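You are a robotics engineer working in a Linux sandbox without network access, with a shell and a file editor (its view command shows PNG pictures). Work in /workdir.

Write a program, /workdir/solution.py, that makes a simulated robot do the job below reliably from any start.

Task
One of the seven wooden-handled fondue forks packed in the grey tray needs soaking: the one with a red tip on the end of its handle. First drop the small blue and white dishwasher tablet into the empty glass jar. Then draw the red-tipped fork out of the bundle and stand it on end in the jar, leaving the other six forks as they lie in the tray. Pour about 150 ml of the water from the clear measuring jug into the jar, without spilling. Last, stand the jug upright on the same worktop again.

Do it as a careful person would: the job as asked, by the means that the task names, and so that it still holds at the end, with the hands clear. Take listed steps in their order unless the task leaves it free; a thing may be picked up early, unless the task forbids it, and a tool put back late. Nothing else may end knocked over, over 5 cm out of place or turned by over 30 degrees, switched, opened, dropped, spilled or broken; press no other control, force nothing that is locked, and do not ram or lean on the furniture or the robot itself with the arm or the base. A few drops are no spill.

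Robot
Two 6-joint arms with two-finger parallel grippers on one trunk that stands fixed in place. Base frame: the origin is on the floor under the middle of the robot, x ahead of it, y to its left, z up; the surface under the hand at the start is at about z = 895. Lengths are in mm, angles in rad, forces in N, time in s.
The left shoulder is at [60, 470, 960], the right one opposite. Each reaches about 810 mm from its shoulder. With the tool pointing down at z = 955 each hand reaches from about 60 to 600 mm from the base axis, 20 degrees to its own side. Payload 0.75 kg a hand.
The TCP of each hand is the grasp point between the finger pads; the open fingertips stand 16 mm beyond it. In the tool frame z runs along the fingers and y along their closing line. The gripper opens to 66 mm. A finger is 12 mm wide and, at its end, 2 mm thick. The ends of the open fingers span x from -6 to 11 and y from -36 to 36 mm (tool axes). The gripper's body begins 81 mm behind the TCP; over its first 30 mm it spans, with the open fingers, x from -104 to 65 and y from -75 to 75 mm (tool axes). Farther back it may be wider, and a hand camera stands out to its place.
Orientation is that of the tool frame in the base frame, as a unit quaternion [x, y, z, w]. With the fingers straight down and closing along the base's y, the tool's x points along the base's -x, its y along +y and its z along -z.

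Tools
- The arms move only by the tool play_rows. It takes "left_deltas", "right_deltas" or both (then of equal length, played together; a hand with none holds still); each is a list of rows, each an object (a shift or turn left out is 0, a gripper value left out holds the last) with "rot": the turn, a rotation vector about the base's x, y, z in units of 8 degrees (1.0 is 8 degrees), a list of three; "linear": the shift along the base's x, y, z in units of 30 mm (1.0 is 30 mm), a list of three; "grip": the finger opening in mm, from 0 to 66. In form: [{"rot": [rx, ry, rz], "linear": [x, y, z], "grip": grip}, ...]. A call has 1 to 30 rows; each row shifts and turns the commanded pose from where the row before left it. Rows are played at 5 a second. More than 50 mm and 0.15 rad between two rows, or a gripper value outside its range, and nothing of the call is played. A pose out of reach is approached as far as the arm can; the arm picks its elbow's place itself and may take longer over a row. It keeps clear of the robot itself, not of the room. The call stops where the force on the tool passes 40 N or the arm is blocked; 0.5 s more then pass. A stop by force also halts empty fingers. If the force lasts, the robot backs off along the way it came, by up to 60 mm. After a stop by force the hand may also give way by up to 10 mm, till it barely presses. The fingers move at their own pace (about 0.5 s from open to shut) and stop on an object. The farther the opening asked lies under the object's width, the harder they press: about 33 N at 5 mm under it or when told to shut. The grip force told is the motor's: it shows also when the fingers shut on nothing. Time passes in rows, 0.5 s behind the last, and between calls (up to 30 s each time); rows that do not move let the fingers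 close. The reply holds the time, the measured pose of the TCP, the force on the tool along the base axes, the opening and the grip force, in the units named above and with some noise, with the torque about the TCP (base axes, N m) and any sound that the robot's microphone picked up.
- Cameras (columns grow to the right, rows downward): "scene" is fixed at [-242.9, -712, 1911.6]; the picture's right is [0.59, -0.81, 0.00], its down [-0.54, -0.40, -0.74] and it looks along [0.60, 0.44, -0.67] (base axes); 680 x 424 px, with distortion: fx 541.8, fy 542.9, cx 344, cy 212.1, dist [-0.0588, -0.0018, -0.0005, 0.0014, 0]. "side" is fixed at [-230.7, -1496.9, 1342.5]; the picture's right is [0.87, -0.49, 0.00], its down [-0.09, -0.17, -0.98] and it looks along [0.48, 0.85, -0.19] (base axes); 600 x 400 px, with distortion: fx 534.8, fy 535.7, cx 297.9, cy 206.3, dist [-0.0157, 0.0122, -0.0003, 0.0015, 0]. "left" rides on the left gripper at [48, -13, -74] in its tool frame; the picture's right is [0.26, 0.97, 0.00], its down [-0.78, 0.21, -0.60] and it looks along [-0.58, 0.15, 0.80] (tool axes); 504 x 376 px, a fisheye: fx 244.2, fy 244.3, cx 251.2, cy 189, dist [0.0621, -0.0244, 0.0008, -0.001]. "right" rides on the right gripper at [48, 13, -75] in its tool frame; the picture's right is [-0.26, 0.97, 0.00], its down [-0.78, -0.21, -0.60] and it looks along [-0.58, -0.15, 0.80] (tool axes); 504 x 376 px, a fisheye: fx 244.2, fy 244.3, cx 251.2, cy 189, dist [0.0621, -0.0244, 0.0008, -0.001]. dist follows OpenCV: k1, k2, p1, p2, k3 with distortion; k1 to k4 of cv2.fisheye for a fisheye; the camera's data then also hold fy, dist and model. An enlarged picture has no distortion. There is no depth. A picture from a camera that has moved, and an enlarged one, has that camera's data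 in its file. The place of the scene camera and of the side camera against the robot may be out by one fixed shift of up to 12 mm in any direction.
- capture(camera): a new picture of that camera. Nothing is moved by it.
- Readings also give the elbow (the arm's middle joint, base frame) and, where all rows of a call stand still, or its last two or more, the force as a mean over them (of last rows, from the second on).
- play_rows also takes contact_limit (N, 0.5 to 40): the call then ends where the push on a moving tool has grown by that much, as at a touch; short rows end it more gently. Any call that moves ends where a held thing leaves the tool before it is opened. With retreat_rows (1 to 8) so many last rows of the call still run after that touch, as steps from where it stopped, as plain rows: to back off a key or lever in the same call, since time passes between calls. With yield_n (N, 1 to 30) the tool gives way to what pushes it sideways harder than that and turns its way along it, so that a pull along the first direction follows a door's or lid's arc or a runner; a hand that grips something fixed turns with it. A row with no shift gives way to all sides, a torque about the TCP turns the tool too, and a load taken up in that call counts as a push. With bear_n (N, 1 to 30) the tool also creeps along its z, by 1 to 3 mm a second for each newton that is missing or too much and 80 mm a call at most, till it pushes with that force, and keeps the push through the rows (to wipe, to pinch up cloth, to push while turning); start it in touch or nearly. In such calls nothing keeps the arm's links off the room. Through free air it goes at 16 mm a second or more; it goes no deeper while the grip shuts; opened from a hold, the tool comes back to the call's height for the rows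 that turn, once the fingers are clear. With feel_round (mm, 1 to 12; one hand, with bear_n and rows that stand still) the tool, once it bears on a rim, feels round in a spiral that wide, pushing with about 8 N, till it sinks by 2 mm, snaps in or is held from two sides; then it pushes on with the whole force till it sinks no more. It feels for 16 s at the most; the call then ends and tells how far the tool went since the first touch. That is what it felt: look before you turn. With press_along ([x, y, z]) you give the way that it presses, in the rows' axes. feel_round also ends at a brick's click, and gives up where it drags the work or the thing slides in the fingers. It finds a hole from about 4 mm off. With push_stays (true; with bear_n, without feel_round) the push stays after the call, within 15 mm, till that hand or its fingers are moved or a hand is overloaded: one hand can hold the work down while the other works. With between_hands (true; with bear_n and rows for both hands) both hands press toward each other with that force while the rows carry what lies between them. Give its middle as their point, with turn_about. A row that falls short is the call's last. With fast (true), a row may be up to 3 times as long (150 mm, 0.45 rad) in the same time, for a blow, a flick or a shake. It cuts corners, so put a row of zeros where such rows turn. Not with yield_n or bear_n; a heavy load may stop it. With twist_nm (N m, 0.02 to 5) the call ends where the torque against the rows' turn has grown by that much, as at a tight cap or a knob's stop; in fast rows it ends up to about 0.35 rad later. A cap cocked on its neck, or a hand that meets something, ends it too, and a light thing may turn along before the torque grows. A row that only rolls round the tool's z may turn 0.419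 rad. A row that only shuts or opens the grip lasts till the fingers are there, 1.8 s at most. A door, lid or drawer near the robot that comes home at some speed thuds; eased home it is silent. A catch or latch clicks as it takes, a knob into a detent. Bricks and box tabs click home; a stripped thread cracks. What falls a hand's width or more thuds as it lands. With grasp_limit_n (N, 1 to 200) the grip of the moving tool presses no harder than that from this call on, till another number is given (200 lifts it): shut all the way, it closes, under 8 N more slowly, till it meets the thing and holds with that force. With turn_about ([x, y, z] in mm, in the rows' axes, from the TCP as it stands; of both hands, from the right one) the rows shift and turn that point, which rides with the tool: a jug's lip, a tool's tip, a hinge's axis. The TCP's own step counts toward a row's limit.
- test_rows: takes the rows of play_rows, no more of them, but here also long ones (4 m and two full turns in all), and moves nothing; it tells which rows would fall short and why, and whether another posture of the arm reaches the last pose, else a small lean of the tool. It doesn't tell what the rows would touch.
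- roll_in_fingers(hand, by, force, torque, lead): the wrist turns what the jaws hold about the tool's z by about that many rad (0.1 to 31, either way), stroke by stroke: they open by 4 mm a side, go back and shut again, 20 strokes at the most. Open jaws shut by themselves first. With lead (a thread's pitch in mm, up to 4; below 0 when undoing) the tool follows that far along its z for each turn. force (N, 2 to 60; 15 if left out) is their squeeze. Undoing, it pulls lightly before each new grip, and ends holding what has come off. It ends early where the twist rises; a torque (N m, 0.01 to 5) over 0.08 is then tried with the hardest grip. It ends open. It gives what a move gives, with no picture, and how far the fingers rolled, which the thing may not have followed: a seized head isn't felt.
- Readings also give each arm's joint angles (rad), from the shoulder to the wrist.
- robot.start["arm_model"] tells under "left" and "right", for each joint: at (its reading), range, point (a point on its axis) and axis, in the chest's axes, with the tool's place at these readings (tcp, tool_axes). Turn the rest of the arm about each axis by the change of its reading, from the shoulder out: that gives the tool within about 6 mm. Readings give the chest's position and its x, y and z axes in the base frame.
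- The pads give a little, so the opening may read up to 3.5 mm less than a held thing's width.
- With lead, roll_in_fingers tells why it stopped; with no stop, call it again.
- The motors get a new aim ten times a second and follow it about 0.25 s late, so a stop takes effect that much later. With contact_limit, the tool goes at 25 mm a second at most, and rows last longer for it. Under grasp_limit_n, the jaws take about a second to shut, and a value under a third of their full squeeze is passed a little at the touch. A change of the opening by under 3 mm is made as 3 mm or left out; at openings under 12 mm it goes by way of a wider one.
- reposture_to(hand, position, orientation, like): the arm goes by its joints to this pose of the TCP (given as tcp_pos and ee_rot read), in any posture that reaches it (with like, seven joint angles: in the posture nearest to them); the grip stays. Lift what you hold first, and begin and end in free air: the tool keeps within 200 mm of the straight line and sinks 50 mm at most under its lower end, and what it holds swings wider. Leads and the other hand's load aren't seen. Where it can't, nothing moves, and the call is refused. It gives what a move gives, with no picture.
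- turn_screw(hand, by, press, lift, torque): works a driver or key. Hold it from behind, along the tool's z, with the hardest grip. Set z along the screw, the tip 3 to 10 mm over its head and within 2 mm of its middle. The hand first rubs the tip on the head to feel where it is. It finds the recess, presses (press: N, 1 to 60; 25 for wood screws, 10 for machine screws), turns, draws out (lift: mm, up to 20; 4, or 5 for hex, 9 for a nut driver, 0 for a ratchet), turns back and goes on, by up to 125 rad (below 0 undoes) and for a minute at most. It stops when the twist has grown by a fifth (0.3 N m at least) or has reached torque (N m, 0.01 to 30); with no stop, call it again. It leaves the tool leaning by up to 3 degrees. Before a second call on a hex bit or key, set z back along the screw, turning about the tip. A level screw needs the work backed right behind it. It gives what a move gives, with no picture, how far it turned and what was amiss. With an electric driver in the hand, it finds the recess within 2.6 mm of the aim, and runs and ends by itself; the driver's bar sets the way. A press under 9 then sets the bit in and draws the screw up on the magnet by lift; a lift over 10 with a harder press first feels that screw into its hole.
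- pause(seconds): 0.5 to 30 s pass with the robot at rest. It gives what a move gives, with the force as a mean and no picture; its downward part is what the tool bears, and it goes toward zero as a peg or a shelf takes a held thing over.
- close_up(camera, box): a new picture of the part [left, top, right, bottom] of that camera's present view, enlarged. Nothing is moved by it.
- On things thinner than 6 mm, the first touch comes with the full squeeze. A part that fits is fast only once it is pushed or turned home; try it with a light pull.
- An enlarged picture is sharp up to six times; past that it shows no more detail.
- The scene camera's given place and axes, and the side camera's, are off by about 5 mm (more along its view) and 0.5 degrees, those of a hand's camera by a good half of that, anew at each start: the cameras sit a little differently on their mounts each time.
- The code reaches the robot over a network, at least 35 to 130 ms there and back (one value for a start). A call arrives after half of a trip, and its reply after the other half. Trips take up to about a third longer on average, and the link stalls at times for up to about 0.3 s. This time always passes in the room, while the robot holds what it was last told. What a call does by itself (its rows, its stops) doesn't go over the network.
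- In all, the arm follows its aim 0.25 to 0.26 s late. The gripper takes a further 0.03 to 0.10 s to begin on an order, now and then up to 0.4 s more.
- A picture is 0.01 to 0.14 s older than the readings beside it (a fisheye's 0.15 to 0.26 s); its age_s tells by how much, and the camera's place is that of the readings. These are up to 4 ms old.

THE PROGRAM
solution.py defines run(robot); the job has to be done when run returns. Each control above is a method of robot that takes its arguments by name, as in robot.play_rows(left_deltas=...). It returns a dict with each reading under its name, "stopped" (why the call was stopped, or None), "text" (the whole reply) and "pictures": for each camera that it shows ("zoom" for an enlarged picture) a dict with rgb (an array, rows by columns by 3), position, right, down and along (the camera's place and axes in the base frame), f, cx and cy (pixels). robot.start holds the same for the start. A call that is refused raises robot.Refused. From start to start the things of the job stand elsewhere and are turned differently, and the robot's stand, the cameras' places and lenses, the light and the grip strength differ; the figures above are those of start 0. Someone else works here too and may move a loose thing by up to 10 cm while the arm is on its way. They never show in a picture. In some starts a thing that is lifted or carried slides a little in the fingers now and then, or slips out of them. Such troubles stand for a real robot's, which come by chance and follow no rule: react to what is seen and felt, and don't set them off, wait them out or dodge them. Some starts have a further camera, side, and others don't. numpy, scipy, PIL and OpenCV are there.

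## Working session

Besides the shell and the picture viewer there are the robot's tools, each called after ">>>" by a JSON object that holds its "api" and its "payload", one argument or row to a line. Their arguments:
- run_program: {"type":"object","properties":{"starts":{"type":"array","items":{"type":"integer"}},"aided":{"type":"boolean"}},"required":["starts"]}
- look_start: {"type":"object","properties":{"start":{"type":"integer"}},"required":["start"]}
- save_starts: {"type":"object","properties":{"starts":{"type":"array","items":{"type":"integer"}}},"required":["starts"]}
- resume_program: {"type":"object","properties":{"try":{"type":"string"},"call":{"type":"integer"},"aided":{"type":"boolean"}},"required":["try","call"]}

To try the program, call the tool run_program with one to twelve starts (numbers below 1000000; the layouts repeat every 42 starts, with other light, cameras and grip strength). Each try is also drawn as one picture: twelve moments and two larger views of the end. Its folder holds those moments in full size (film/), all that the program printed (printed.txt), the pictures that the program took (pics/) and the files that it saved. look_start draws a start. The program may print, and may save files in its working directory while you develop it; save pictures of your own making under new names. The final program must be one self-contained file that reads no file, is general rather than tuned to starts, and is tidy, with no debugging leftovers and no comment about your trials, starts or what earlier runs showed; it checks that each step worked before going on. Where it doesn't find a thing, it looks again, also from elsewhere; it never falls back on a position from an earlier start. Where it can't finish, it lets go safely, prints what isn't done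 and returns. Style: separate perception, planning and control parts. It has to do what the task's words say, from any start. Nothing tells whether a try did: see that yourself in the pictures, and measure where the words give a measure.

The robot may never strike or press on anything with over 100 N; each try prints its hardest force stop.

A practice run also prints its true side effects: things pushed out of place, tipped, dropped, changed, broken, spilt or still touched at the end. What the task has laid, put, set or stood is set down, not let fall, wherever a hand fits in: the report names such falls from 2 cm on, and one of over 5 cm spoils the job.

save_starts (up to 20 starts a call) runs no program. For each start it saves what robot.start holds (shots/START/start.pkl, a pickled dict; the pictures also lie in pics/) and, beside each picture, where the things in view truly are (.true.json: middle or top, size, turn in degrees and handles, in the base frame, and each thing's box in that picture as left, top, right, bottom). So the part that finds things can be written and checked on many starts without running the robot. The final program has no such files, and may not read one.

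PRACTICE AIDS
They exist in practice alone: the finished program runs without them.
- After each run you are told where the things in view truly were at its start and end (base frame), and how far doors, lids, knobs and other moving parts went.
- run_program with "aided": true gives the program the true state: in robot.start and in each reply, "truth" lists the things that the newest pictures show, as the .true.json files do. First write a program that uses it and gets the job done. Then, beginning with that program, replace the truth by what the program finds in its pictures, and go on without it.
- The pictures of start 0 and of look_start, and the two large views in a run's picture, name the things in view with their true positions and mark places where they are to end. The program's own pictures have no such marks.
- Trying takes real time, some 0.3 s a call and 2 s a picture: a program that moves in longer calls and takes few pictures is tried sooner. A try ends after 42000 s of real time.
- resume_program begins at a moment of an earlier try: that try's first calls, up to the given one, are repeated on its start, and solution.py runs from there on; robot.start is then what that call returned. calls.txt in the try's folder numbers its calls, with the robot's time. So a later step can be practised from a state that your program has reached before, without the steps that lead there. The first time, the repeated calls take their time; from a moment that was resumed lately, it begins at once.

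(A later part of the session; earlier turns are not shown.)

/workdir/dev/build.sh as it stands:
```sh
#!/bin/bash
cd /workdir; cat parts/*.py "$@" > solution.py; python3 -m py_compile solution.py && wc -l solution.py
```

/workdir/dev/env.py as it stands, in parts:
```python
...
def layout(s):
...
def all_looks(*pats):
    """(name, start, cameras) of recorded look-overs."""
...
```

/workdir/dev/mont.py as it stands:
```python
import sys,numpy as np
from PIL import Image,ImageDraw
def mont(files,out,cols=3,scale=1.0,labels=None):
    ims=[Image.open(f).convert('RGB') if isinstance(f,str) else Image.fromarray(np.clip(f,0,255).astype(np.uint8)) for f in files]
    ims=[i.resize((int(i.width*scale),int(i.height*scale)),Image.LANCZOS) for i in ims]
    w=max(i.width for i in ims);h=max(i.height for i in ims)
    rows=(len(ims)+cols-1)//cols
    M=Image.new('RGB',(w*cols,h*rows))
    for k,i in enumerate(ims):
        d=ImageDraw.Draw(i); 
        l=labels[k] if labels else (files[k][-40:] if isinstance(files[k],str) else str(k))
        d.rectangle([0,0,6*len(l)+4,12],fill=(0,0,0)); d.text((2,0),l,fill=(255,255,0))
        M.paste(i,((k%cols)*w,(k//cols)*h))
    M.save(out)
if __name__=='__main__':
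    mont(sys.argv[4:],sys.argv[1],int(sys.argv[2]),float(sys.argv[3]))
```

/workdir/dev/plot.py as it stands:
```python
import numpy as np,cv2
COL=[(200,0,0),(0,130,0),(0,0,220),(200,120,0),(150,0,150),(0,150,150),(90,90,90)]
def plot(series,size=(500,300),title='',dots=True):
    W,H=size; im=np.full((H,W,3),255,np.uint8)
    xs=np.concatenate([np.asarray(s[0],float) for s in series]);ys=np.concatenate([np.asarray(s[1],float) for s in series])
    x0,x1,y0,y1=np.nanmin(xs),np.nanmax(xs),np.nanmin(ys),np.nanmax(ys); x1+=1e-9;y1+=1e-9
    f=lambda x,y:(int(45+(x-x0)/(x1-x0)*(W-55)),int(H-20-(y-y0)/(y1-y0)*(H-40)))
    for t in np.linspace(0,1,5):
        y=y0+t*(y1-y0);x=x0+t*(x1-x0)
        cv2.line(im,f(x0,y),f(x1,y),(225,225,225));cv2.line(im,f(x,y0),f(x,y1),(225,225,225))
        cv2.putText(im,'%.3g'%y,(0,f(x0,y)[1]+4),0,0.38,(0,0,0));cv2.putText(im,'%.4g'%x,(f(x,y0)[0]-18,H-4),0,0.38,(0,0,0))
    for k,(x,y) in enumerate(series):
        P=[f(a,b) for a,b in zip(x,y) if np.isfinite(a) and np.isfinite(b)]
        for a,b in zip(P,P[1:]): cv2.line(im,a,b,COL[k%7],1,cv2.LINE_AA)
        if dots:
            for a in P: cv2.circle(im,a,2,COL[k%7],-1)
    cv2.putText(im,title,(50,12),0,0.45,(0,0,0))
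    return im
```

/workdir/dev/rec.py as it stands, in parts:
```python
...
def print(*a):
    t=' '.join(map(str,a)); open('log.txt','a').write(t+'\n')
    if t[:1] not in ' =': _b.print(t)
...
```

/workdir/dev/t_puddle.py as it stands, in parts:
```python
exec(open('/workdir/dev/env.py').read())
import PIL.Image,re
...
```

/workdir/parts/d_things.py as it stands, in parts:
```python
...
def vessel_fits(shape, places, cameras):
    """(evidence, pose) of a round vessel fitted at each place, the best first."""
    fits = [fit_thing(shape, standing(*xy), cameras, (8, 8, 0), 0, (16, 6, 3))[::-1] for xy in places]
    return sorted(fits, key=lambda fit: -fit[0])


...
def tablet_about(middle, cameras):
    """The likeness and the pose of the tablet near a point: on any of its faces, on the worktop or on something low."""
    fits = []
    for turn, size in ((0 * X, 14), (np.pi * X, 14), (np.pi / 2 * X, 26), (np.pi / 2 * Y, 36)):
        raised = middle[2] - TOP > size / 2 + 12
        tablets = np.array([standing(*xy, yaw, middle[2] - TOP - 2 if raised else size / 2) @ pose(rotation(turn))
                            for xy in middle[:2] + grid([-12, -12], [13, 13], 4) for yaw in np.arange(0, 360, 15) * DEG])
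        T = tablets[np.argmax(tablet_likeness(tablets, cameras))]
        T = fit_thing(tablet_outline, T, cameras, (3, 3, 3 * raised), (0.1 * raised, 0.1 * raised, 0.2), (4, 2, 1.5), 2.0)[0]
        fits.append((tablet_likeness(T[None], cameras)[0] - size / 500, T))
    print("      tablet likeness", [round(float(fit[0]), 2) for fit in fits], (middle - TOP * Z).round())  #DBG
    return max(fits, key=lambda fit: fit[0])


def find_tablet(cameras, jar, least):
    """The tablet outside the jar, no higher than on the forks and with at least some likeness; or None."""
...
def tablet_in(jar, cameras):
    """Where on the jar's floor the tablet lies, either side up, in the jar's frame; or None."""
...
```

```bash
cd /workdir && export OMP_NUM_THREADS=1 && cat > dev/t_find4.py <<'EOF'
exec(open('/workdir/dev/env.py').read())
import io,contextlib,time
for name,s,cams in all_looks(*sys.argv[1:]):
    if int((name+':0').split(':')[1])>215: continue
    L=layout(s); o=io.StringIO(); t=time.time()
    with contextlib.redirect_stdout(o):
        jar=vessel_fits(jar_outline,[L['jar']],cams)[0][1]
        inj=tablet_in(jar,cams); F=find_tablet(cams,jar,0.6)
    print(name,len(cams),'in',inj if inj is None else inj[:2].round(),None if F is None else ((F[:3,3]-[*L['tablet'][:2],895]).round(1).tolist()),'%.0fs'%(time.time()-t),o.getvalue().split('\n',1)[1].replace('      tablet likeness','').replace('\n',';')[:110],flush=True)
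EOF
python3 dev/t_find4.py 040 > out/a.txt & python3 dev/t_find4.py 039 035_start1054 > out/b.txt; wait; cat out/a.txt out/b.txt
```

```text
040_start1071:25 12 in None [-1.5, -1.7, 7.0] 1s  [0.93, 0.13, 0.65, 0.52] [ 251. -183.   11.]; [0.22, -0.0, 0.19, 0.21] [ 340. -243.   34.];
040_start1071:98 13 in [ -5. -12.] None 1s  [0.21, 0.01, 0.2, 0.21] [ 340. -243.   34.];
040_start1071:189 13 in [ -4. -12.] None 1s  [0.2, -0.01, 0.14, 0.13] [ 342. -243.   34.];
040_start1071:215 21 in [ -4. -12.] None 2s  [0.18, -0.01, 0.16, 0.15] [ 342. -243.   34.];
040_start1072:25 12 in None [-1.0, -2.4, 7.0] 3s  [0.91, 0.08, 0.58, 0.69] [360.  46.  11.]; [0.28, 0.03, 0.15, 0.17] [340. -21.  37.];
040_start1072:100 13 in [-15.  -7.] None 2s  [0.16, 0.01, 0.17, 0.15] [339. -22.  37.];
040_start1072:187 13 in [-15.  -8.] None 2s  [0.27, 0.05, 0.14, 0.14] [340. -24.  34.];
040_start1073:27 14 in None [-1.9, 0.0, 7.0] 3s  [0.93, 0.02, 0.48, 0.56] [242. -68.  11.]; [0.13, 0.01, 0.11, 0.15] [ 340. -118.   34.]; [0.04, 0.3, 0.26, 0.
040_start1073:104 15 in [-13.  -9.] None 2s  [0.17, 0.05, 0.07, 0.18] [ 340. -118.   34.]; [0.13, 0.26, 0.3, 0.2] [ 577. -413.   55.];
040_start1073:194 15 in [-11.  -6.] None 1s  [0.15, 0.02, 0.14, 0.09] [ 341. -118.   37.];
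040_start1074:27 14 in None [2.4, 1.7, 7.0] 3s  [0.92, 0.16, 0.43, 0.41] [351. 251.  11.]; [0.16, 0.07, 0.18, 0.17] [392. 197.  37.];
040_start1074:103 15 in [-7. 13.] None 2s  [0.13, 0.01, 0.17, 0.15] [392. 197.  37.];
040_start1074:193 15 in [-7. 13.] None 2s  [0.15, 0.06, 0.17, 0.12] [391. 197.  37.];
040_start1075:25 12 in None [-1.9, -3.6, 7.0] 1s  [0.93, 0.07, 0.35, 0.32] [ 284. -135.   11.]; [0.21, -0.02, 0.22, 0.18] [ 339. -230.   34.];
040_start1075:73 13 in None [74.6, -31.9, 7.0] 2s  [0.88, 0.06, 0.59, 0.54] [ 362. -163.   11.]; [0.19, -0.0, 0.18, 0.2] [ 339. -230.   34.];
040_start1075:144 13 in [15. -3.] None 1s  [0.22, -0.0, 0.16, 0.2] [ 339. -230.   34.];
040_start1075:177 12 in [15. -2.] None 1s  [0.21, -0.0, 0.2, 0.21] [ 339. -230.   34.];
040_start1075:210 12 in [15. -2.] None 1s  [0.21, -0.01, 0.16, 0.19] [ 339. -230.   34.];
040_start1153:27 14 in None [1.9, -1.2, 7.0] 3s  [0.93, 0.01, 0.59, 0.57] [292. 178.  11.]; [0.18, 0.04, 0.14, 0.2] [344. 139.  31.];
040_start1153:104 15 in [10. 17.] None 2s  [0.13, 0.03, 0.1, 0.16] [341. 141.  37.];
040_start1153:191 15 in [12. 18.] None 2s  [0.18, 0.12, 0.2, 0.16] [342. 141.  34.];
039_start1064:25 12 in None [0.9, -2.6, 7.0] 2s  [0.91, 0.04, 0.53, 0.56] [298. 172.  11.]; [0.19, 0.02, 0.18, 0.18] [341. -37.  37.];
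039_start1064:100 13 in [-7. -5.] None 2s  [0.19, 0.08, 0.2, 0.19] [341. -37.  37.]; [0.09, 0.2, 0.19, 0.24] [ 590. -434.   43.];
039_start1064:190 13 in [-6. -5.] None 3s  [0.21, 0.07, 0.18, 0.17] [341. -37.  37.]; [0.08, 0.23, 0.31, 0.25] [ 594. -433.   52.];
039_start1066:25 12 in None [-0.5, -2.3, 7.0] 3s  [0.93, 0.07, 0.66, 0.52] [314. -18.  11.]; [0.18, 0.02, 0.14, 0.14] [387. -59.  34.]; [0.12, 0.16, 0.15, 0.12
039_start1066:98 13 in [ 7. -7.] None 2s  [0.14, 0.02, 0.18, 0.16] [387. -58.  34.];
039_start1066:184 13 in [ 4. -6.] None 2s  [0.25, 0.02, 0.18, 0.2] [388. -58.  34.];
039_start1067:25 12 in None [-1.7, -2.4, 7.0] 3s  [0.89, 0.09, 0.64, 0.53] [ 271. -148.   11.]; [0.22, 0.0, 0.17, 0.24] [ 341. -185.   31.]; [0.08, 0.2, 0.3, 0
039_start1067:98 13 in [ 5. -3.] None 1s  [0.13, 0.01, 0.18, 0.19] [ 341. -186.   31.];
039_start1067:186 13 in [3. 0.] None 1s  [0.15, 0.01, 0.17, 0.18] [ 340. -182.   34.];
039_start1069:25 12 in None None 1s  [0.12, 0.05, 0.07, 0.16] [343. 143.  34.];
039_start1069:51 20 in None [1.1, 0.9, 7.0] 3s  [0.86, 0.06, 0.45, 0.36] [291. 183.  13.]; [0.16, 0.1, 0.15, 0.12] [343. 142.  34.];
039_start1069:124 13 in [-10.   9.] None 1s  [0.11, 0.11, 0.22, 0.16] [342. 144.  37.];
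039_start1069:211 13 in [-10.   8.] None 1s  [0.17, 0.07, 0.13, 0.09] [341. 144.  37.];
039_start1070:25 12 in None [1.6, -0.3, 7.0] 3s  [0.93, 0.05, 0.59, 0.5] [307. -37.  11.]; [0.21, 0.04, 0.18, 0.21] [ 344. -191.   34.]; [0.02, 0.28, 0.19, 0.
039_start1070:99 13 in [16. -4.] None 1s  [0.23, 0.0, 0.2, 0.21] [ 344. -191.   34.];
039_start1070:195 13 in [15. -5.] None 1s  [0.16, 0.04, 0.22, 0.2] [ 345. -190.   34.];
039_start1152:27 14 in None [0.7, -0.7, 7.0] 3s  [0.9, 0.09, 0.55, 0.54] [295. 135.  11.]; [0.19, 0.02, 0.14, 0.13] [428.  -9.  34.];
039_start1152:100 15 in [19.  5.] None 2s  [0.2, 0.02, 0.15, 0.15] [428.  -9.  34.];
039_start1152:126 23 in [19.  5.] None 3s  [0.18, 0.02, 0.11, 0.15] [428.  -9.  34.];
035_start1054:27 14 in None [-1.1, -1.6, 7.0] 3s  [0.94, 0.07, 0.51, 0.49] [312. 190.  11.]; [0.16, 0.04, 0.19, 0.17] [340. 121.  34.];
035_start1054:69 15 in None [71.9, -4.3, 7.0] 3s  [0.92, 0.07, 0.54, 0.52] [385. 188.  11.]; [0.17, 0.04, 0.14, 0.16] [340. 121.  34.];
035_start1054:144 15 in [15. 11.] None 3s  [0.16, 0.06, 0.11, 0.17] [339. 122.  34.]; [0.03, 0.14, 0.2, 0.16] [ 619. -426.   16.];
```

```bash
cd /workdir && export OMP_NUM_THREADS=1 && dev/build.sh dev/rec.py && sed -n 18,70p runs/040_start1071/log.txt | cut -c1-170
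```

```text
2426 solution.py
      tablet shares [1.0, 0.96, 1.0, 0.46, 1.0]
      standing votes 0.99 13
      levels [43.9, 43.6, 43.6, 44.0, 44.0, 43.6]
   found [None, [319.0, -237.0], [340.0, -59.0], [579.0, -239.0]] 171 in jar True False water 199
== stand_fork [98]
      wood [50.]
      wood [46.]
      wood [38.]
   fork shut right 75 [0.3 1.5 0.6] 1.0
      opening [8.6, 8.6, 8.6]
   held [[-0.2, -1.3, 0.0], [-1.7, 0.5, -0.0]]
      refind 1.2 [0.6, -1.0]
   down [-1.2  1.4  3.9] prongs [ 28.  -11.1  13.9]
      tablet shares [1.0, 0.96, 1.0, 0.46, 0.92]
      standing votes 1.97 13
      levels [43.6, 43.8, 43.6, 43.6, 44.1, 43.4, 44.5]
   found [None, None, [341.0, -59.0], [579.0, -239.0]] 171 in jar True False water 199
      tablet shares [1.0, 0.96, 1.0, 0.46, 0.92, 0.88, 1.0, 0.92, 1.0]
      standing votes 3.9 21
      levels [43.6, 43.8, 43.6, 43.5, 44.1, 43.4, 44.6, 43.9, 43.0, 43.9, 43.7, 43.9]
   found [None, None, [341.0, -59.0], [579.0, -239.0]] 171 in jar True True water 199
== fill_jar [215]
   restage right [ -6.  46. 128.] [ 489. -209.] 160
      refind 1.3 [-0.1, 0.9]
      refind 1.27 [0.1, 0.9]
      opening [6.1, 4.3, 4.3]
      held 0.67 51 [-13 -11   5  -7   2 -17] tilt 3.6
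   put down [ 489. -209.] 1.3
      tablet shares [1.0, 0.96, 1.0, 0.42]
      standing votes 1.0 12
      levels [44.1, 44.0, 44.8, 42.9, 42.5, 43.9]
   found [None, None, [341.0, -59.0], [496.0, -203.0]] 155 in jar True False water 199
      tablet shares [1.0, 0.96, 1.0, 0.42, 0.88, 1.0, 0.92, 0.96]
      standing votes 2.92 20
      levels [44.1, 44.0, 44.7, 42.9, 42.2, 43.9, 43.8, 43.6, 43.0, 43.9, 43.6]
   found [None, None, [341.0, -59.0], [496.0, -203.0]] 155 in jar True True water 199
== fill_jar [312]
   pour right [-87.  -8.  76.] 105
      refind 1.27 [0.4, 1.2]
      refind 1.14 [0.1, 1.5]
      opening [11.5, 11.5, 11.5]
      held 1.25 1 [-5 -7 -3  0  3  0] tilt 9.0
      refind 1.33 [-0.2, -0.1]
      held 1.33 1 [-2  4 -4  0  1  1] tilt 1.3
      held 1.49 1 [ 1 -3  0  0  0  0] tilt 29.6
      held 1.45 1 [ 1  0  0  0 -1  0] tilt 51.0
      refind 1.33 [0.0, 0.0]
      held 1.42 1 [-1  0  1  0  1  0] tilt 60.5
   water 199 ready 59.9 [372]
   read tilt 82.2 of 82.3 lip [ 0.5 -7.8 16.7]
      bands [[0.029, 36.5], [0.024, 34.5]]
   in the jar 170
      held 1.35 1 [-1  1  0  0 -1  0] tilt 1.0
```

>>> {"api": "run_program", "payload": {
  "starts": [1076,1077,1078,1079,1080,1081]
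}}

```text
start 1076: the program ran to its end; ended at 555 s after 309 calls; force stops 0; side effects: none; picture: runs/041_start1076/film.png
truly, at the start (base frame, mm): dishwasher tablet middle [342.0, 48.0, 902.0], turned 106.0 degrees; empty jar middle [437.0, 44.0, 957.0], turned -154.0 degrees; fondue fork middle [370.0, -265.0, 916.0], turned -90.0 degrees; empty jar top [437.0, 44.0, 901.0], turned -154.0 degrees; measuring jug middle [560.0, -225.0, 965.0], turned 13.0 degrees; right worktop top [480.0, -300.0, 895.0], turned -90.0 degrees; fondue fork middle [349.0, -265.0, 916.0], turned -90.0 degrees; fondue fork middle [391.0, -265.0, 916.0], turned -90.0 degrees; thermometer button middle [366.0, -632.0, 917.0], slid to -0.0 (shut 0.0, open 5.0); probe thermometer middle [402.0, -731.0, 904.0], turned -160.0 degrees; fork tray middle [370.0, -268.0, 910.0], turned 0.0 degrees; fondue fork middle [307.0, -265.0, 916.0], turned -90.0 degrees; fondue fork middle [328.0, -265.0, 916.0], turned -90.0 degrees; fondue fork middle [412.0, -265.0, 916.0], turned -90.0 degrees; fondue fork middle [433.0, -265.0, 916.0], turned -90.0 degrees; kettle switch middle [603.0, -488.0, 933.0], turned to 0.0 degrees (shut 0.0, open 14.0)
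truly, at the end (base frame, mm): dishwasher tablet middle [445.0, 61.0, 914.0], turned 15.0 degrees; empty jar middle [437.0, 44.0, 957.0], turned -154.0 degrees; fondue fork middle [461.0, 39.0, 1011.0], turned 170.0 degrees; empty jar top [437.0, 44.0, 901.0], turned -154.0 degrees; measuring jug middle [568.0, -225.0, 965.0], turned 12.0 degrees; right worktop top [480.0, -300.0, 895.0], turned -90.0 degrees; fondue fork middle [349.0, -265.0, 916.0], turned -90.0 degrees; fondue fork middle [391.0, -265.0, 916.0], turned -90.0 degrees; thermometer button middle [366.0, -632.0, 917.0], slid to -0.0 (shut 0.0, open 5.0); probe thermometer middle [402.0, -731.0, 904.0], turned -160.0 degrees; cooker front left knob middle [280.0, -920.0, 857.0], turned to 180.0 degrees (shut 180.0, open 0.0)
truly, parts that move: thermometer button slides from 0 (shut) to 5 (open) mm: -0 at the start, -0 to -0 on the way, -0 at the end; kettle switch turns from 0 (shut) to 14 (open) degrees: 0 at the start, 0 to 0 on the way, 0 at the end; cooker front left knob turns from 180 (shut) to 0 (open) degrees: 180 at the start, 180 to 180 on the way, 180 at the end; tap spout turns from -25 (shut) to 55 (open) degrees: 0 at the start, 0 to 0 on the way, 0 at the end; kettle lid turns from 0 (shut) to 82 (open) degrees: -0 at the start, -0 to -0 on the way, -0 at the end; top cutlery drawer slides from 0 (shut) to 410 (open) mm: 0 at the start, 0 to 0 on the way, 0 at the end; compost bucket handle turns from 0 (shut) to 170 (open) degrees: -0 at the start, -0 to -0 on the way, -0 at the end; kitchen tap lever turns from 0 (shut) to 32 (open) degrees: -0 at the start, -0 to -0 on the way, -0 at the end
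Done: the tablet and the fork are in the jar, with about 142 ml of water.

start 1077: the program ran to its end; ended at 635 s after 380 calls; force stops 0; side effects: none; picture: runs/041_start1077/film.png
truly, at the start (base frame, mm): dishwasher tablet middle [275.0, 98.0, 902.0], turned -58.0 degrees; empty jar middle [486.0, 137.0, 957.0], turned 13.0 degrees; fondue fork middle [320.0, -142.0, 916.0], turned -90.0 degrees; empty jar top [486.0, 137.0, 901.0], turned 13.0 degrees; measuring jug middle [588.0, -69.0, 965.0], turned -14.0 degrees; right worktop top [430.0, -200.0, 895.0], turned -90.0 degrees; fondue fork middle [299.0, -142.0, 916.0], turned -90.0 degrees; fondue fork middle [341.0, -142.0, 916.0], turned -90.0 degrees; thermometer button middle [316.0, -532.0, 917.0], slid to -0.0 (shut 0.0, open 5.0); probe thermometer middle [352.0, -631.0, 904.0], turned -160.0 degrees; kettle switch middle [553.0, -388.0, 933.0], turned to 0.0 degrees (shut 0.0, open 14.0); kettle lid middle [651.0, -335.0, 1110.0], turned to -0.0 degrees (shut 0.0, open 82.0); top utensil drawer middle [445.0, -455.0, 796.0], slid to 0.0 (shut 0.0, open 410.0); kettle middle [650.0, -363.0, 1009.0], turned -90.0 degrees; fork tray middle [320.0, -145.0, 910.0], turned 0.0 degrees; tap spout middle [605.0, 740.0, 1033.0], turned to 0.0 degrees (shut -25.0, open 55.0)
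truly, at the end (base frame, mm): dishwasher tablet middle [474.0, 142.0, 908.0], turned -126.0 degrees; empty jar middle [486.0, 137.0, 957.0], turned 12.0 degrees; fondue fork middle [495.0, 160.0, 1008.0], turned -109.0 degrees; empty jar top [486.0, 137.0, 901.0], turned 12.0 degrees; measuring jug middle [530.0, -79.0, 965.0], turned 6.0 degrees; right worktop top [430.0, -200.0, 895.0], turned -90.0 degrees; fondue fork middle [298.0, -140.0, 916.0], turned -90.0 degrees; fondue fork middle [341.0, -141.0, 916.0], turned -90.0 degrees; thermometer button middle [316.0, -532.0, 917.0], slid to -0.0 (shut 0.0, open 5.0); probe thermometer middle [352.0, -631.0, 904.0], turned -160.0 degrees; cooker front left knob middle [230.0, -820.0, 857.0], turned to 180.0 degrees (shut 180.0, open 0.0); cooker back left knob middle [230.0, -924.0, 857.0], turned to 180.0 degrees (shut 180.0, open 0.0)
truly, parts that move: thermometer button slides from 0 (shut) to 5 (open) mm: -0 at the start, -0 to -0 on the way, -0 at the end; kettle switch turns from 0 (shut) to 14 (open) degrees: 0 at the start, 0 to 0 on the way, 0 at the end; kettle lid turns from 0 (shut) to 82 (open) degrees: -0 at the start, -0 to -0 on the way, -0 at the end; top utensil drawer slides from 0 (shut) to 410 (open) mm: 0 at the start, 0 to 0 on the way, 0 at the end; tap spout turns from -25 (shut) to 55 (open) degrees: 0 at the start, 0 to 0 on the way, 0 at the end; cooker front left knob turns from 180 (shut) to 0 (open) degrees: 180 at the start, 180 to 180 on the way, 180 at the end; cooker back left knob turns from 180 (shut) to 0 (open) degrees: 180 at the start, 180 to 180 on the way, 180 at the end; top cutlery drawer slides from 0 (shut) to 410 (open) mm: 0 at the start, 0 to 0 on the way,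 0 at the end
While pouring the water: the right arm cannot set out.
Done: the tablet and the fork are in the jar, with about 144 ml of water.

start 1078: the program ran to its end; ended at 680 s after 386 calls; force stops 0; side effects: none; picture: runs/041_start1078/film.png
truly, at the start (base frame, mm): dishwasher tablet middle [250.0, 202.0, 902.0], turned -177.0 degrees; empty jar middle [485.0, 155.0, 957.0], turned -97.0 degrees; fondue fork middle [320.0, -20.0, 916.0], turned -90.0 degrees; empty jar top [485.0, 155.0, 901.0], turned -97.0 degrees; measuring jug middle [498.0, -52.0, 965.0], turned -118.0 degrees; right worktop top [430.0, -300.0, 895.0], turned -90.0 degrees; fondue fork middle [299.0, -20.0, 916.0], turned -90.0 degrees; fondue fork middle [341.0, -20.0, 916.0], turned -90.0 degrees; thermometer button middle [316.0, -632.0, 917.0], slid to -0.0 (shut 0.0, open 5.0); probe thermometer middle [352.0, -731.0, 904.0], turned -160.0 degrees; kettle switch middle [553.0, -488.0, 933.0], turned to 0.0 degrees (shut 0.0, open 14.0); kettle lid middle [651.0, -435.0, 1110.0], turned to -0.0 degrees (shut 0.0, open 82.0); tap spout middle [605.0, 640.0, 1033.0], turned to 0.0 degrees (shut -25.0, open 55.0); kettle middle [650.0, -463.0, 1009.0], turned -90.0 degrees; top utensil drawer middle [445.0, -555.0, 796.0], slid to 0.0 (shut 0.0, open 410.0); kettle base middle [650.0, -432.0, 906.0], turned -90.0 degrees
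truly, at the end (base frame, mm): dishwasher tablet middle [479.0, 156.0, 914.0], turned -117.0 degrees; empty jar middle [486.0, 158.0, 957.0], turned -97.0 degrees; fondue fork middle [492.0, 135.0, 1011.0], turned 104.0 degrees; empty jar top [486.0, 158.0, 901.0], turned -97.0 degrees; measuring jug middle [490.0, -53.0, 965.0], turned -98.0 degrees; right worktop top [430.0, -300.0, 895.0], turned -90.0 degrees; fondue fork middle [295.0, -20.0, 916.0], turned -89.0 degrees; fondue fork middle [341.0, -20.0, 916.0], turned -90.0 degrees; thermometer button middle [316.0, -632.0, 917.0], slid to -0.0 (shut 0.0, open 5.0); probe thermometer middle [352.0, -731.0, 904.0], turned -160.0 degrees; cooker front left knob middle [230.0, -920.0, 857.0], turned to 180.0 degrees (shut 180.0, open 0.0)
truly, parts that move: thermometer button slides from 0 (shut) to 5 (open) mm: -0 at the start, -0 to -0 on the way, -0 at the end; kettle switch turns from 0 (shut) to 14 (open) degrees: 0 at the start, 0 to 0 on the way, 0 at the end; kettle lid turns from 0 (shut) to 82 (open) degrees: -0 at the start, -0 to -0 on the way, -0 at the end; tap spout turns from -25 (shut) to 55 (open) degrees: 0 at the start, 0 to 0 on the way, 0 at the end; top utensil drawer slides from 0 (shut) to 410 (open) mm: 0 at the start, 0 to 0 on the way, 0 at the end; cooker front left knob turns from 180 (shut) to 0 (open) degrees: 180 at the start, 180 to 180 on the way, 180 at the end; kitchen tap lever turns from 0 (shut) to 32 (open) degrees: -0 at the start, -0 to -0 on the way, -0 at the end; top cutlery drawer slides from 0 (shut) to 410 (open) mm: 0 at the start, 0 to 0 on the way, 0 at the end
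Done: the tablet and the fork are in the jar, with about 162 ml of water.

start 1079: the program ran to its end; ended at 802 s after 438 calls; force stops 0; side effects: none; picture: runs/041_start1079/film.png
truly, at the start (base frame, mm): dishwasher tablet middle [364.0, 193.0, 902.0], turned 133.0 degrees; empty jar middle [490.0, 223.0, 957.0], turned -90.0 degrees; fondue fork middle [420.0, 16.0, 916.0], turned -90.0 degrees; empty jar top [490.0, 223.0, 901.0], turned -90.0 degrees; measuring jug middle [612.0, 10.0, 965.0], turned 6.0 degrees; right worktop top [530.0, -300.0, 895.0], turned -90.0 degrees; fondue fork middle [399.0, 16.0, 916.0], turned -90.0 degrees; fondue fork middle [441.0, 16.0, 916.0], turned -90.0 degrees; thermometer button middle [416.0, -632.0, 917.0], slid to -0.0 (shut 0.0, open 5.0); probe thermometer middle [452.0, -731.0, 904.0], turned -160.0 degrees; kettle switch middle [653.0, -488.0, 933.0], turned to 0.0 degrees (shut 0.0, open 14.0); top utensil drawer middle [545.0, -555.0, 796.0], slid to 0.0 (shut 0.0, open 410.0)
truly, at the end (base frame, mm): dishwasher tablet middle [478.0, 221.0, 908.0], turned -128.0 degrees; empty jar middle [490.0, 223.0, 957.0], turned -90.0 degrees; fondue fork middle [520.0, 221.0, 1021.0], turned -180.0 degrees; empty jar top [490.0, 223.0, 901.0], turned -90.0 degrees; measuring jug middle [612.0, 10.0, 965.0], turned 6.0 degrees; right worktop top [530.0, -300.0, 895.0], turned -90.0 degrees; fondue fork middle [398.0, 17.0, 916.0], turned -90.0 degrees; fondue fork middle [441.0, 16.0, 916.0], turned -90.0 degrees; thermometer button middle [416.0, -632.0, 917.0], slid to -0.0 (shut 0.0, open 5.0); probe thermometer middle [452.0, -731.0, 904.0], turned -160.0 degrees; cooker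 front left knob middle [330.0, -920.0, 857.0], turned to 180.0 degrees (shut 180.0, open 0.0)
truly, parts that move: thermometer button slides from 0 (shut) to 5 (open) mm: -0 at the start, -0 to -0 on the way, -0 at the end; kettle switch turns from 0 (shut) to 14 (open) degrees: 0 at the start, 0 to 0 on the way, 0 at the end; top utensil drawer slides from 0 (shut) to 410 (open) mm: 0 at the start, 0 to 0 on the way, 0 at the end; cooker front left knob turns from 180 (shut) to 0 (open) degrees: 180 at the start, 180 to 180 on the way, 180 at the end; kettle lid turns from 0 (shut) to 82 (open) degrees: -0 at the start, -0 to -0 on the way, -0 at the end; top cutlery drawer slides from 0 (shut) to 410 (open) mm: 0 at the start, 0 to 0 on the way, 0 at the end; tap spout turns from -25 (shut) to 55 (open) degrees: 0 at the start, 0 to 0 on the way, 0 at the end; compost bucket handle turns from 0 (shut) to 170 (open) degrees: -0 at the start, -0 to -0 on the way, -0 at the end
While pouring the water: the jug is out of reach.
While pouring the water: the jug is out of reach.
While pouring the water: the jug is out of reach.
While pouring the water: the jug is out of reach.
While pouring the water: the jug is out of reach.
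While pouring the water: the jug is out of reach.
While pouring the water: the jug is out of reach.
While pouring the water: the jug is out of reach.
Given up: pouring the water did not succeed. Not done: pouring the water.

start 1080: the program ran to its end; ended at 538 s after 311 calls; force stops 0; side effects: none; picture: runs/041_start1080/film.png
truly, at the start (base frame, mm): dishwasher tablet middle [307.0, 61.0, 902.0], turned -108.0 degrees; empty jar middle [409.0, 122.0, 957.0], turned -32.0 degrees; fondue fork middle [320.0, -128.0, 916.0], turned -90.0 degrees; empty jar top [409.0, 122.0, 901.0], turned -32.0 degrees; measuring jug middle [524.0, -227.0, 965.0], turned 6.0 degrees; right worktop top [430.0, -350.0, 895.0], turned -90.0 degrees; fondue fork middle [299.0, -128.0, 916.0], turned -90.0 degrees; fondue fork middle [341.0, -128.0, 916.0], turned -90.0 degrees; thermometer button middle [316.0, -682.0, 917.0], slid to -0.0 (shut 0.0, open 5.0); kettle switch middle [553.0, -538.0, 933.0], turned to 0.0 degrees (shut 0.0, open 14.0); tap spout middle [605.0, 590.0, 1033.0], turned to 0.0 degrees (shut -25.0, open 55.0); kettle lid middle [651.0, -485.0, 1110.0], turned to -0.0 degrees (shut 0.0, open 82.0); probe thermometer middle [352.0, -781.0, 904.0], turned -160.0 degrees; kettle middle [650.0, -513.0, 1009.0], turned -90.0 degrees; top utensil drawer middle [445.0, -605.0, 796.0], slid to 0.0 (shut 0.0, open 410.0); fork tray middle [320.0, -131.0, 910.0], turned 0.0 degrees
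truly, at the end (base frame, mm): empty jar middle [409.0, 122.0, 957.0], turned -32.0 degrees; fondue fork middle [432.0, 111.0, 1011.0], turned 168.0 degrees; empty jar top [409.0, 122.0, 901.0], turned -32.0 degrees; measuring jug middle [531.0, -228.0, 965.0], turned 8.0 degrees; right worktop top [430.0, -350.0, 895.0], turned -90.0 degrees; fondue fork middle [299.0, -128.0, 916.0], turned -90.0 degrees; fondue fork middle [341.0, -128.0, 916.0], turned -90.0 degrees; thermometer button middle [316.0, -682.0, 917.0], slid to -0.0 (shut 0.0, open 5.0); probe thermometer middle [352.0, -781.0, 904.0], turned -160.0 degrees; cooker front left knob middle [230.0, -970.0, 857.0], turned to 180.0 degrees (shut 180.0, open 0.0)
truly, parts that move: thermometer button slides from 0 (shut) to 5 (open) mm: -0 at the start, -0 to -0 on the way, -0 at the end; kettle switch turns from 0 (shut) to 14 (open) degrees: 0 at the start, 0 to 0 on the way, 0 at the end; tap spout turns from -25 (shut) to 55 (open) degrees: 0 at the start, 0 to 0 on the way, 0 at the end; kettle lid turns from 0 (shut) to 82 (open) degrees: -0 at the start, -0 to -0 on the way, -0 at the end; top utensil drawer slides from 0 (shut) to 410 (open) mm: 0 at the start, 0 to 0 on the way, 0 at the end; cooker front left knob turns from 180 (shut) to 0 (open) degrees: 180 at the start, 180 to 180 on the way, 180 at the end; kitchen tap lever turns from 0 (shut) to 32 (open) degrees: -0 at the start, -0 to -0 on the way, -0 at the end; top cutlery drawer slides from 0 (shut) to 410 (open) mm: 0 at the start, 0 to 0 on the way, 0 at the end
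Done: the tablet and the fork are in the jar, with about 150 ml of water.

start 1081: the program ran to its end; ended at 659 s after 380 calls; force stops 0; side effects: none; picture: runs/041_start1081/film.png
truly, at the start (base frame, mm): dishwasher tablet middle [269.0, 94.0, 902.0], turned 113.0 degrees; empty jar middle [487.0, 182.0, 957.0], turned 84.0 degrees; fondue fork middle [320.0, -77.0, 916.0], turned -90.0 degrees; empty jar top [487.0, 182.0, 901.0], turned 84.0 degrees; measuring jug middle [511.0, 30.0, 965.0], turned 12.0 degrees; right worktop top [430.0, -300.0, 895.0], turned -90.0 degrees; fondue fork middle [299.0, -77.0, 916.0], turned -90.0 degrees; fondue fork middle [341.0, -77.0, 916.0], turned -90.0 degrees; thermometer button middle [316.0, -632.0, 917.0], slid to -0.0 (shut 0.0, open 5.0); probe thermometer middle [352.0, -731.0, 904.0], turned -160.0 degrees; kettle switch middle [553.0, -488.0, 933.0], turned to 0.0 degrees (shut 0.0, open 14.0); kettle lid middle [651.0, -435.0, 1110.0], turned to -0.0 degrees (shut 0.0, open 82.0); tap spout middle [605.0, 640.0, 1033.0], turned to 0.0 degrees (shut -25.0, open 55.0); kettle middle [650.0, -463.0, 1009.0], turned -90.0 degrees; top utensil drawer middle [445.0, -555.0, 796.0], slid to 0.0 (shut 0.0, open 410.0); kettle base middle [650.0, -432.0, 906.0], turned -90.0 degrees
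truly, at the end (base frame, mm): dishwasher tablet middle [498.0, 174.0, 908.0], turned 44.0 degrees; empty jar middle [487.0, 182.0, 957.0], turned 84.0 degrees; fondue fork middle [485.0, 157.0, 1008.0], turned 85.0 degrees; empty jar top [487.0, 182.0, 901.0], turned 84.0 degrees; measuring jug middle [479.0, 31.0, 965.0], turned -88.0 degrees; right worktop top [430.0, -300.0, 895.0], turned -90.0 degrees; fondue fork middle [297.0, -77.0, 916.0], turned -90.0 degrees; fondue fork middle [341.0, -77.0, 916.0], turned -90.0 degrees; thermometer button middle [316.0, -632.0, 917.0], slid to -0.0 (shut 0.0, open 5.0); probe thermometer middle [352.0, -731.0, 904.0], turned -160.0 degrees; cooker front left knob middle [230.0, -920.0, 857.0], turned to 180.0 degrees (shut 180.0, open 0.0)
truly, parts that move: thermometer button slides from 0 (shut) to 5 (open) mm: -0 at the start, -0 to -0 on the way, -0 at the end; kettle switch turns from 0 (shut) to 14 (open) degrees: 0 at the start, 0 to 0 on the way, 0 at the end; kettle lid turns from 0 (shut) to 82 (open) degrees: -0 at the start, -0 to -0 on the way, -0 at the end; tap spout turns from -25 (shut) to 55 (open) degrees: 0 at the start, 0 to 0 on the way, 0 at the end; top utensil drawer slides from 0 (shut) to 410 (open) mm: 0 at the start, 0 to 0 on the way, 0 at the end; cooker front left knob turns from 180 (shut) to 0 (open) degrees: 180 at the start, 180 to 180 on the way, 180 at the end; kitchen tap lever turns from 0 (shut) to 32 (open) degrees: -0 at the start, -0 to -0 on the way, -0 at the end; top cutlery drawer slides from 0 (shut) to 410 (open) mm: 0 at the start, 0 to 0 on the way, 0 at the end
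Done: the tablet and the fork are in the jar, with about 161 ml of water.
```

```bash
cd /workdir; grep -H -E "in the jar [0-9N]|standing votes" runs/041*/log.txt | grep -v "votes 0.0" | cut -c1-150; echo; grep -v "likeness\|wood\|shares" runs/041_start1079/log.txt | cut -c1-160 | head -40; echo; grep -v "likeness\|wood" runs/041_start1077/log.txt | cut -c1-160 | sed -n 20,75p; grep shares runs/041_start1080/log.txt
```

```text
runs/041_start1076/log.txt:      standing votes 0.46 12
runs/041_start1076/log.txt:      standing votes 0.43 13
runs/041_start1076/log.txt:      standing votes 7.95 13
runs/041_start1076/log.txt:   in the jar 141
runs/041_start1076/log.txt:      standing votes 6.96 12
runs/041_start1077/log.txt:      standing votes 4.92 13
runs/041_start1077/log.txt:      standing votes 3.98 12
runs/041_start1077/log.txt:   in the jar 143
runs/041_start1077/log.txt:      standing votes 3.98 12
runs/041_start1078/log.txt:      standing votes 4.95 13
runs/041_start1078/log.txt:      standing votes 4.95 12
runs/041_start1078/log.txt:   in the jar 168
runs/041_start1078/log.txt:      standing votes 3.96 12
runs/041_start1079/log.txt:      standing votes 2.0 12
runs/041_start1079/log.txt:      standing votes 2.0 13
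runs/041_start1079/log.txt:      standing votes 5.67 13
runs/041_start1079/log.txt:      standing votes 5.69 12
runs/041_start1079/log.txt:      standing votes 5.68 12
runs/041_start1079/log.txt:      standing votes 5.65 12
runs/041_start1079/log.txt:      standing votes 4.89 12
runs/041_start1079/log.txt:      standing votes 4.87 12
runs/041_start1079/log.txt:      standing votes 5.66 12
runs/041_start1079/log.txt:      standing votes 4.86 12
runs/041_start1079/log.txt:      standing votes 5.68 12
runs/041_start1080/log.txt:      standing votes 3.98 13
runs/041_start1080/log.txt:   in the jar 143
runs/041_start1080/log.txt:      standing votes 2.98 12
runs/041_start1081/log.txt:      standing votes 5.93 13
runs/041_start1081/log.txt:      standing votes 4.95 12
runs/041_start1081/log.txt:   in the jar 165
runs/041_start1081/log.txt:      standing votes 4.95 12

      standing votes 2.0 12
      levels [47.5, 46.6, 46.7, 47.9, 47.9]
   found [[364.0, 192.0], [420.0, 140.0], [490.0, 221.0], [637.0, 11.0]] 7 in jar False False water 218
== drop_tablet [25]
      tablet again [0.95] [-0.4 -1.1  0.   0.   0.  -2.7]
      tablet again [0.91] [0.2 0.2 0.  0.  0.  0.1]
      opening [25.2, 25.7, 25.2]
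      refind 1.23 [-0.6, 1.7]
      refind 1.24 [0.0, -0.8]
      standing votes 2.0 13
      levels [46.8, 46.9, 47.9, 47.9]
   found [None, [420.0, 140.0], [490.0, 221.0], [637.0, 11.0]] 6 in jar True False water 218
== stand_fork [97]
   fork shut left 75 [-0.5  0.  -0.7] 0.6
      opening [8.9, 8.9, 8.9]
   held [[-2.1, -2.5, 0.1], [-1.8, 0.5, 0.1]]
      refind 1.27 [0.4, -0.1]
   down [ 0.2 -0.4 -0.1] prongs [-12.4  -0.2  23.1]
      standing votes 5.67 13
      levels [46.8, 46.8, 48.2, 47.7, 119.9]
   found [None, [639.0, 70.0], [491.0, 221.0], [637.0, 11.0]] 6 in jar True True water 218
== fill_jar [181]
While pouring the water: the jug is out of reach.
   at [181]
      standing votes 5.69 12
      levels [46.9, 47.6, 48.1, 47.8]
   found [None, [638.0, 70.0], [491.0, 221.0], [637.0, 11.0]] 6 in jar True True water 219
== fill_jar [213]
While pouring the water: the jug is out of reach.
   at [213]
      standing votes 5.68 12
      levels [46.5, 47.0, 47.9, 47.2]
   found [None, [638.0, 70.0], [491.0, 221.0], [637.0, 11.0]] 6 in jar True True water 218
== fill_jar [245]
While pouring the water: the jug is out of reach.
   at [245]
      standing votes 5.65 12
      levels [46.7, 47.4, 47.9, 47.8]
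   found [None, [639.0, 70.0], [491.0, 221.0], [637.0, 11.0]] 6 in jar True True water 218
== fill_jar [277]

   down [0.9 1.6 0.6] prongs [ -5.8 -21.6   9.7]
      tablet shares [1.0, 1.0, 1.0, 1.0, 1.0, 0.17, 1.0, 1.0, 1.0]
      standing votes 4.92 13
      levels [48.1, 48.0, 48.0, 47.0, 48.2, 47.1, 46.6, 46.0]
   found [None, [589.0, 133.0], [486.0, 137.0], [611.0, -76.0]] -14 in jar True True water 220
== fill_jar [189]
   restage right [-86.   7.  76.] [491. -46.] 0
      refind 1.42 [-1.0, 0.9]
      refind 1.37 [-0.9, 0.5]
      opening [8.3, 8.1, 8.1]
      held 1.17 1 [ 0  0 -2  0  0  0] tilt 5.2
   put down [491. -46.] 0.6
      tablet shares [1.0, 1.0, 1.0, 1.0, 1.0, 0.46, 1.0, 1.0]
      standing votes 3.98 12
      levels [47.7, 47.8, 48.2, 46.8, 47.5, 45.7, 45.6]
   found [None, [587.0, 130.0], [486.0, 137.0], [492.0, -48.0]] -1 in jar True True water 219
== fill_jar [258]
   pour left [-86.  -7.  76.] 45
      refind 1.25 [2.8, -3.7]
      refind 1.1 [2.2, -2.8]
      opening [8.1, 7.8, 7.8]
      held 1.07 1 [ 0  2  2  0  0 -1] tilt 5.1
      refind 1.1 [-0.1, -0.4]
      held 1.22 1 [-5  6 -1  3  3  0] tilt 4.6
      held 1.3 1 [ 0 -2 -3  0  0  0] tilt 29.5
      held 1.22 1 [-1  1 -1  1  0 -1] tilt 50.1
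      refind 1.07 [-0.1, -0.0]
      held 1.28 1 [0 0 0 0 0 1] tilt 57.7
   water 219 ready 58.5 [318]
   read tilt 80.3 of 80.3 lip [-5.5 -7.8 22.7]
      bands [[0.034, 31.0], [0.013, 31.75]]
   in the jar 143
      held 1.26 1 [ 2 -1  2 -1 -1  0] tilt 1.0
While pouring the water: the right arm cannot set out.
   at [331]
   put down [551. -76.] 0.8
      tablet shares [1.0, 1.0, 1.0, 0.88, 0.92, 0.46, 0.92, 0.67]
      standing votes 3.98 12
      levels [19.8, 19.8, 20.4, 18.5, 20.2, 17.8, 17.6, 18.7]
   found [None, [589.0, 133.0], [486.0, 137.0], [554.0, -76.0]] 6 in jar True True water 75
Done: the tablet and the fork are in the jar, with about 144 ml of water.
      tablet shares [0.0, 0.0, 0.0, 0.0, 0.0, 0.0, 1.0, 0.0, 0.0, 0.0]
      tablet shares [1.0, 0.96, 1.0, 0.96, 1.0, 1.0, 1.0, 0.96]
      tablet shares [1.0, 0.92, 1.0, 1.0, 1.0, 1.0, 1.0, 0.96]
      tablet shares [0.96, 0.5, 0.42, 0.75, 0.79, 0.33, 0.38]
```

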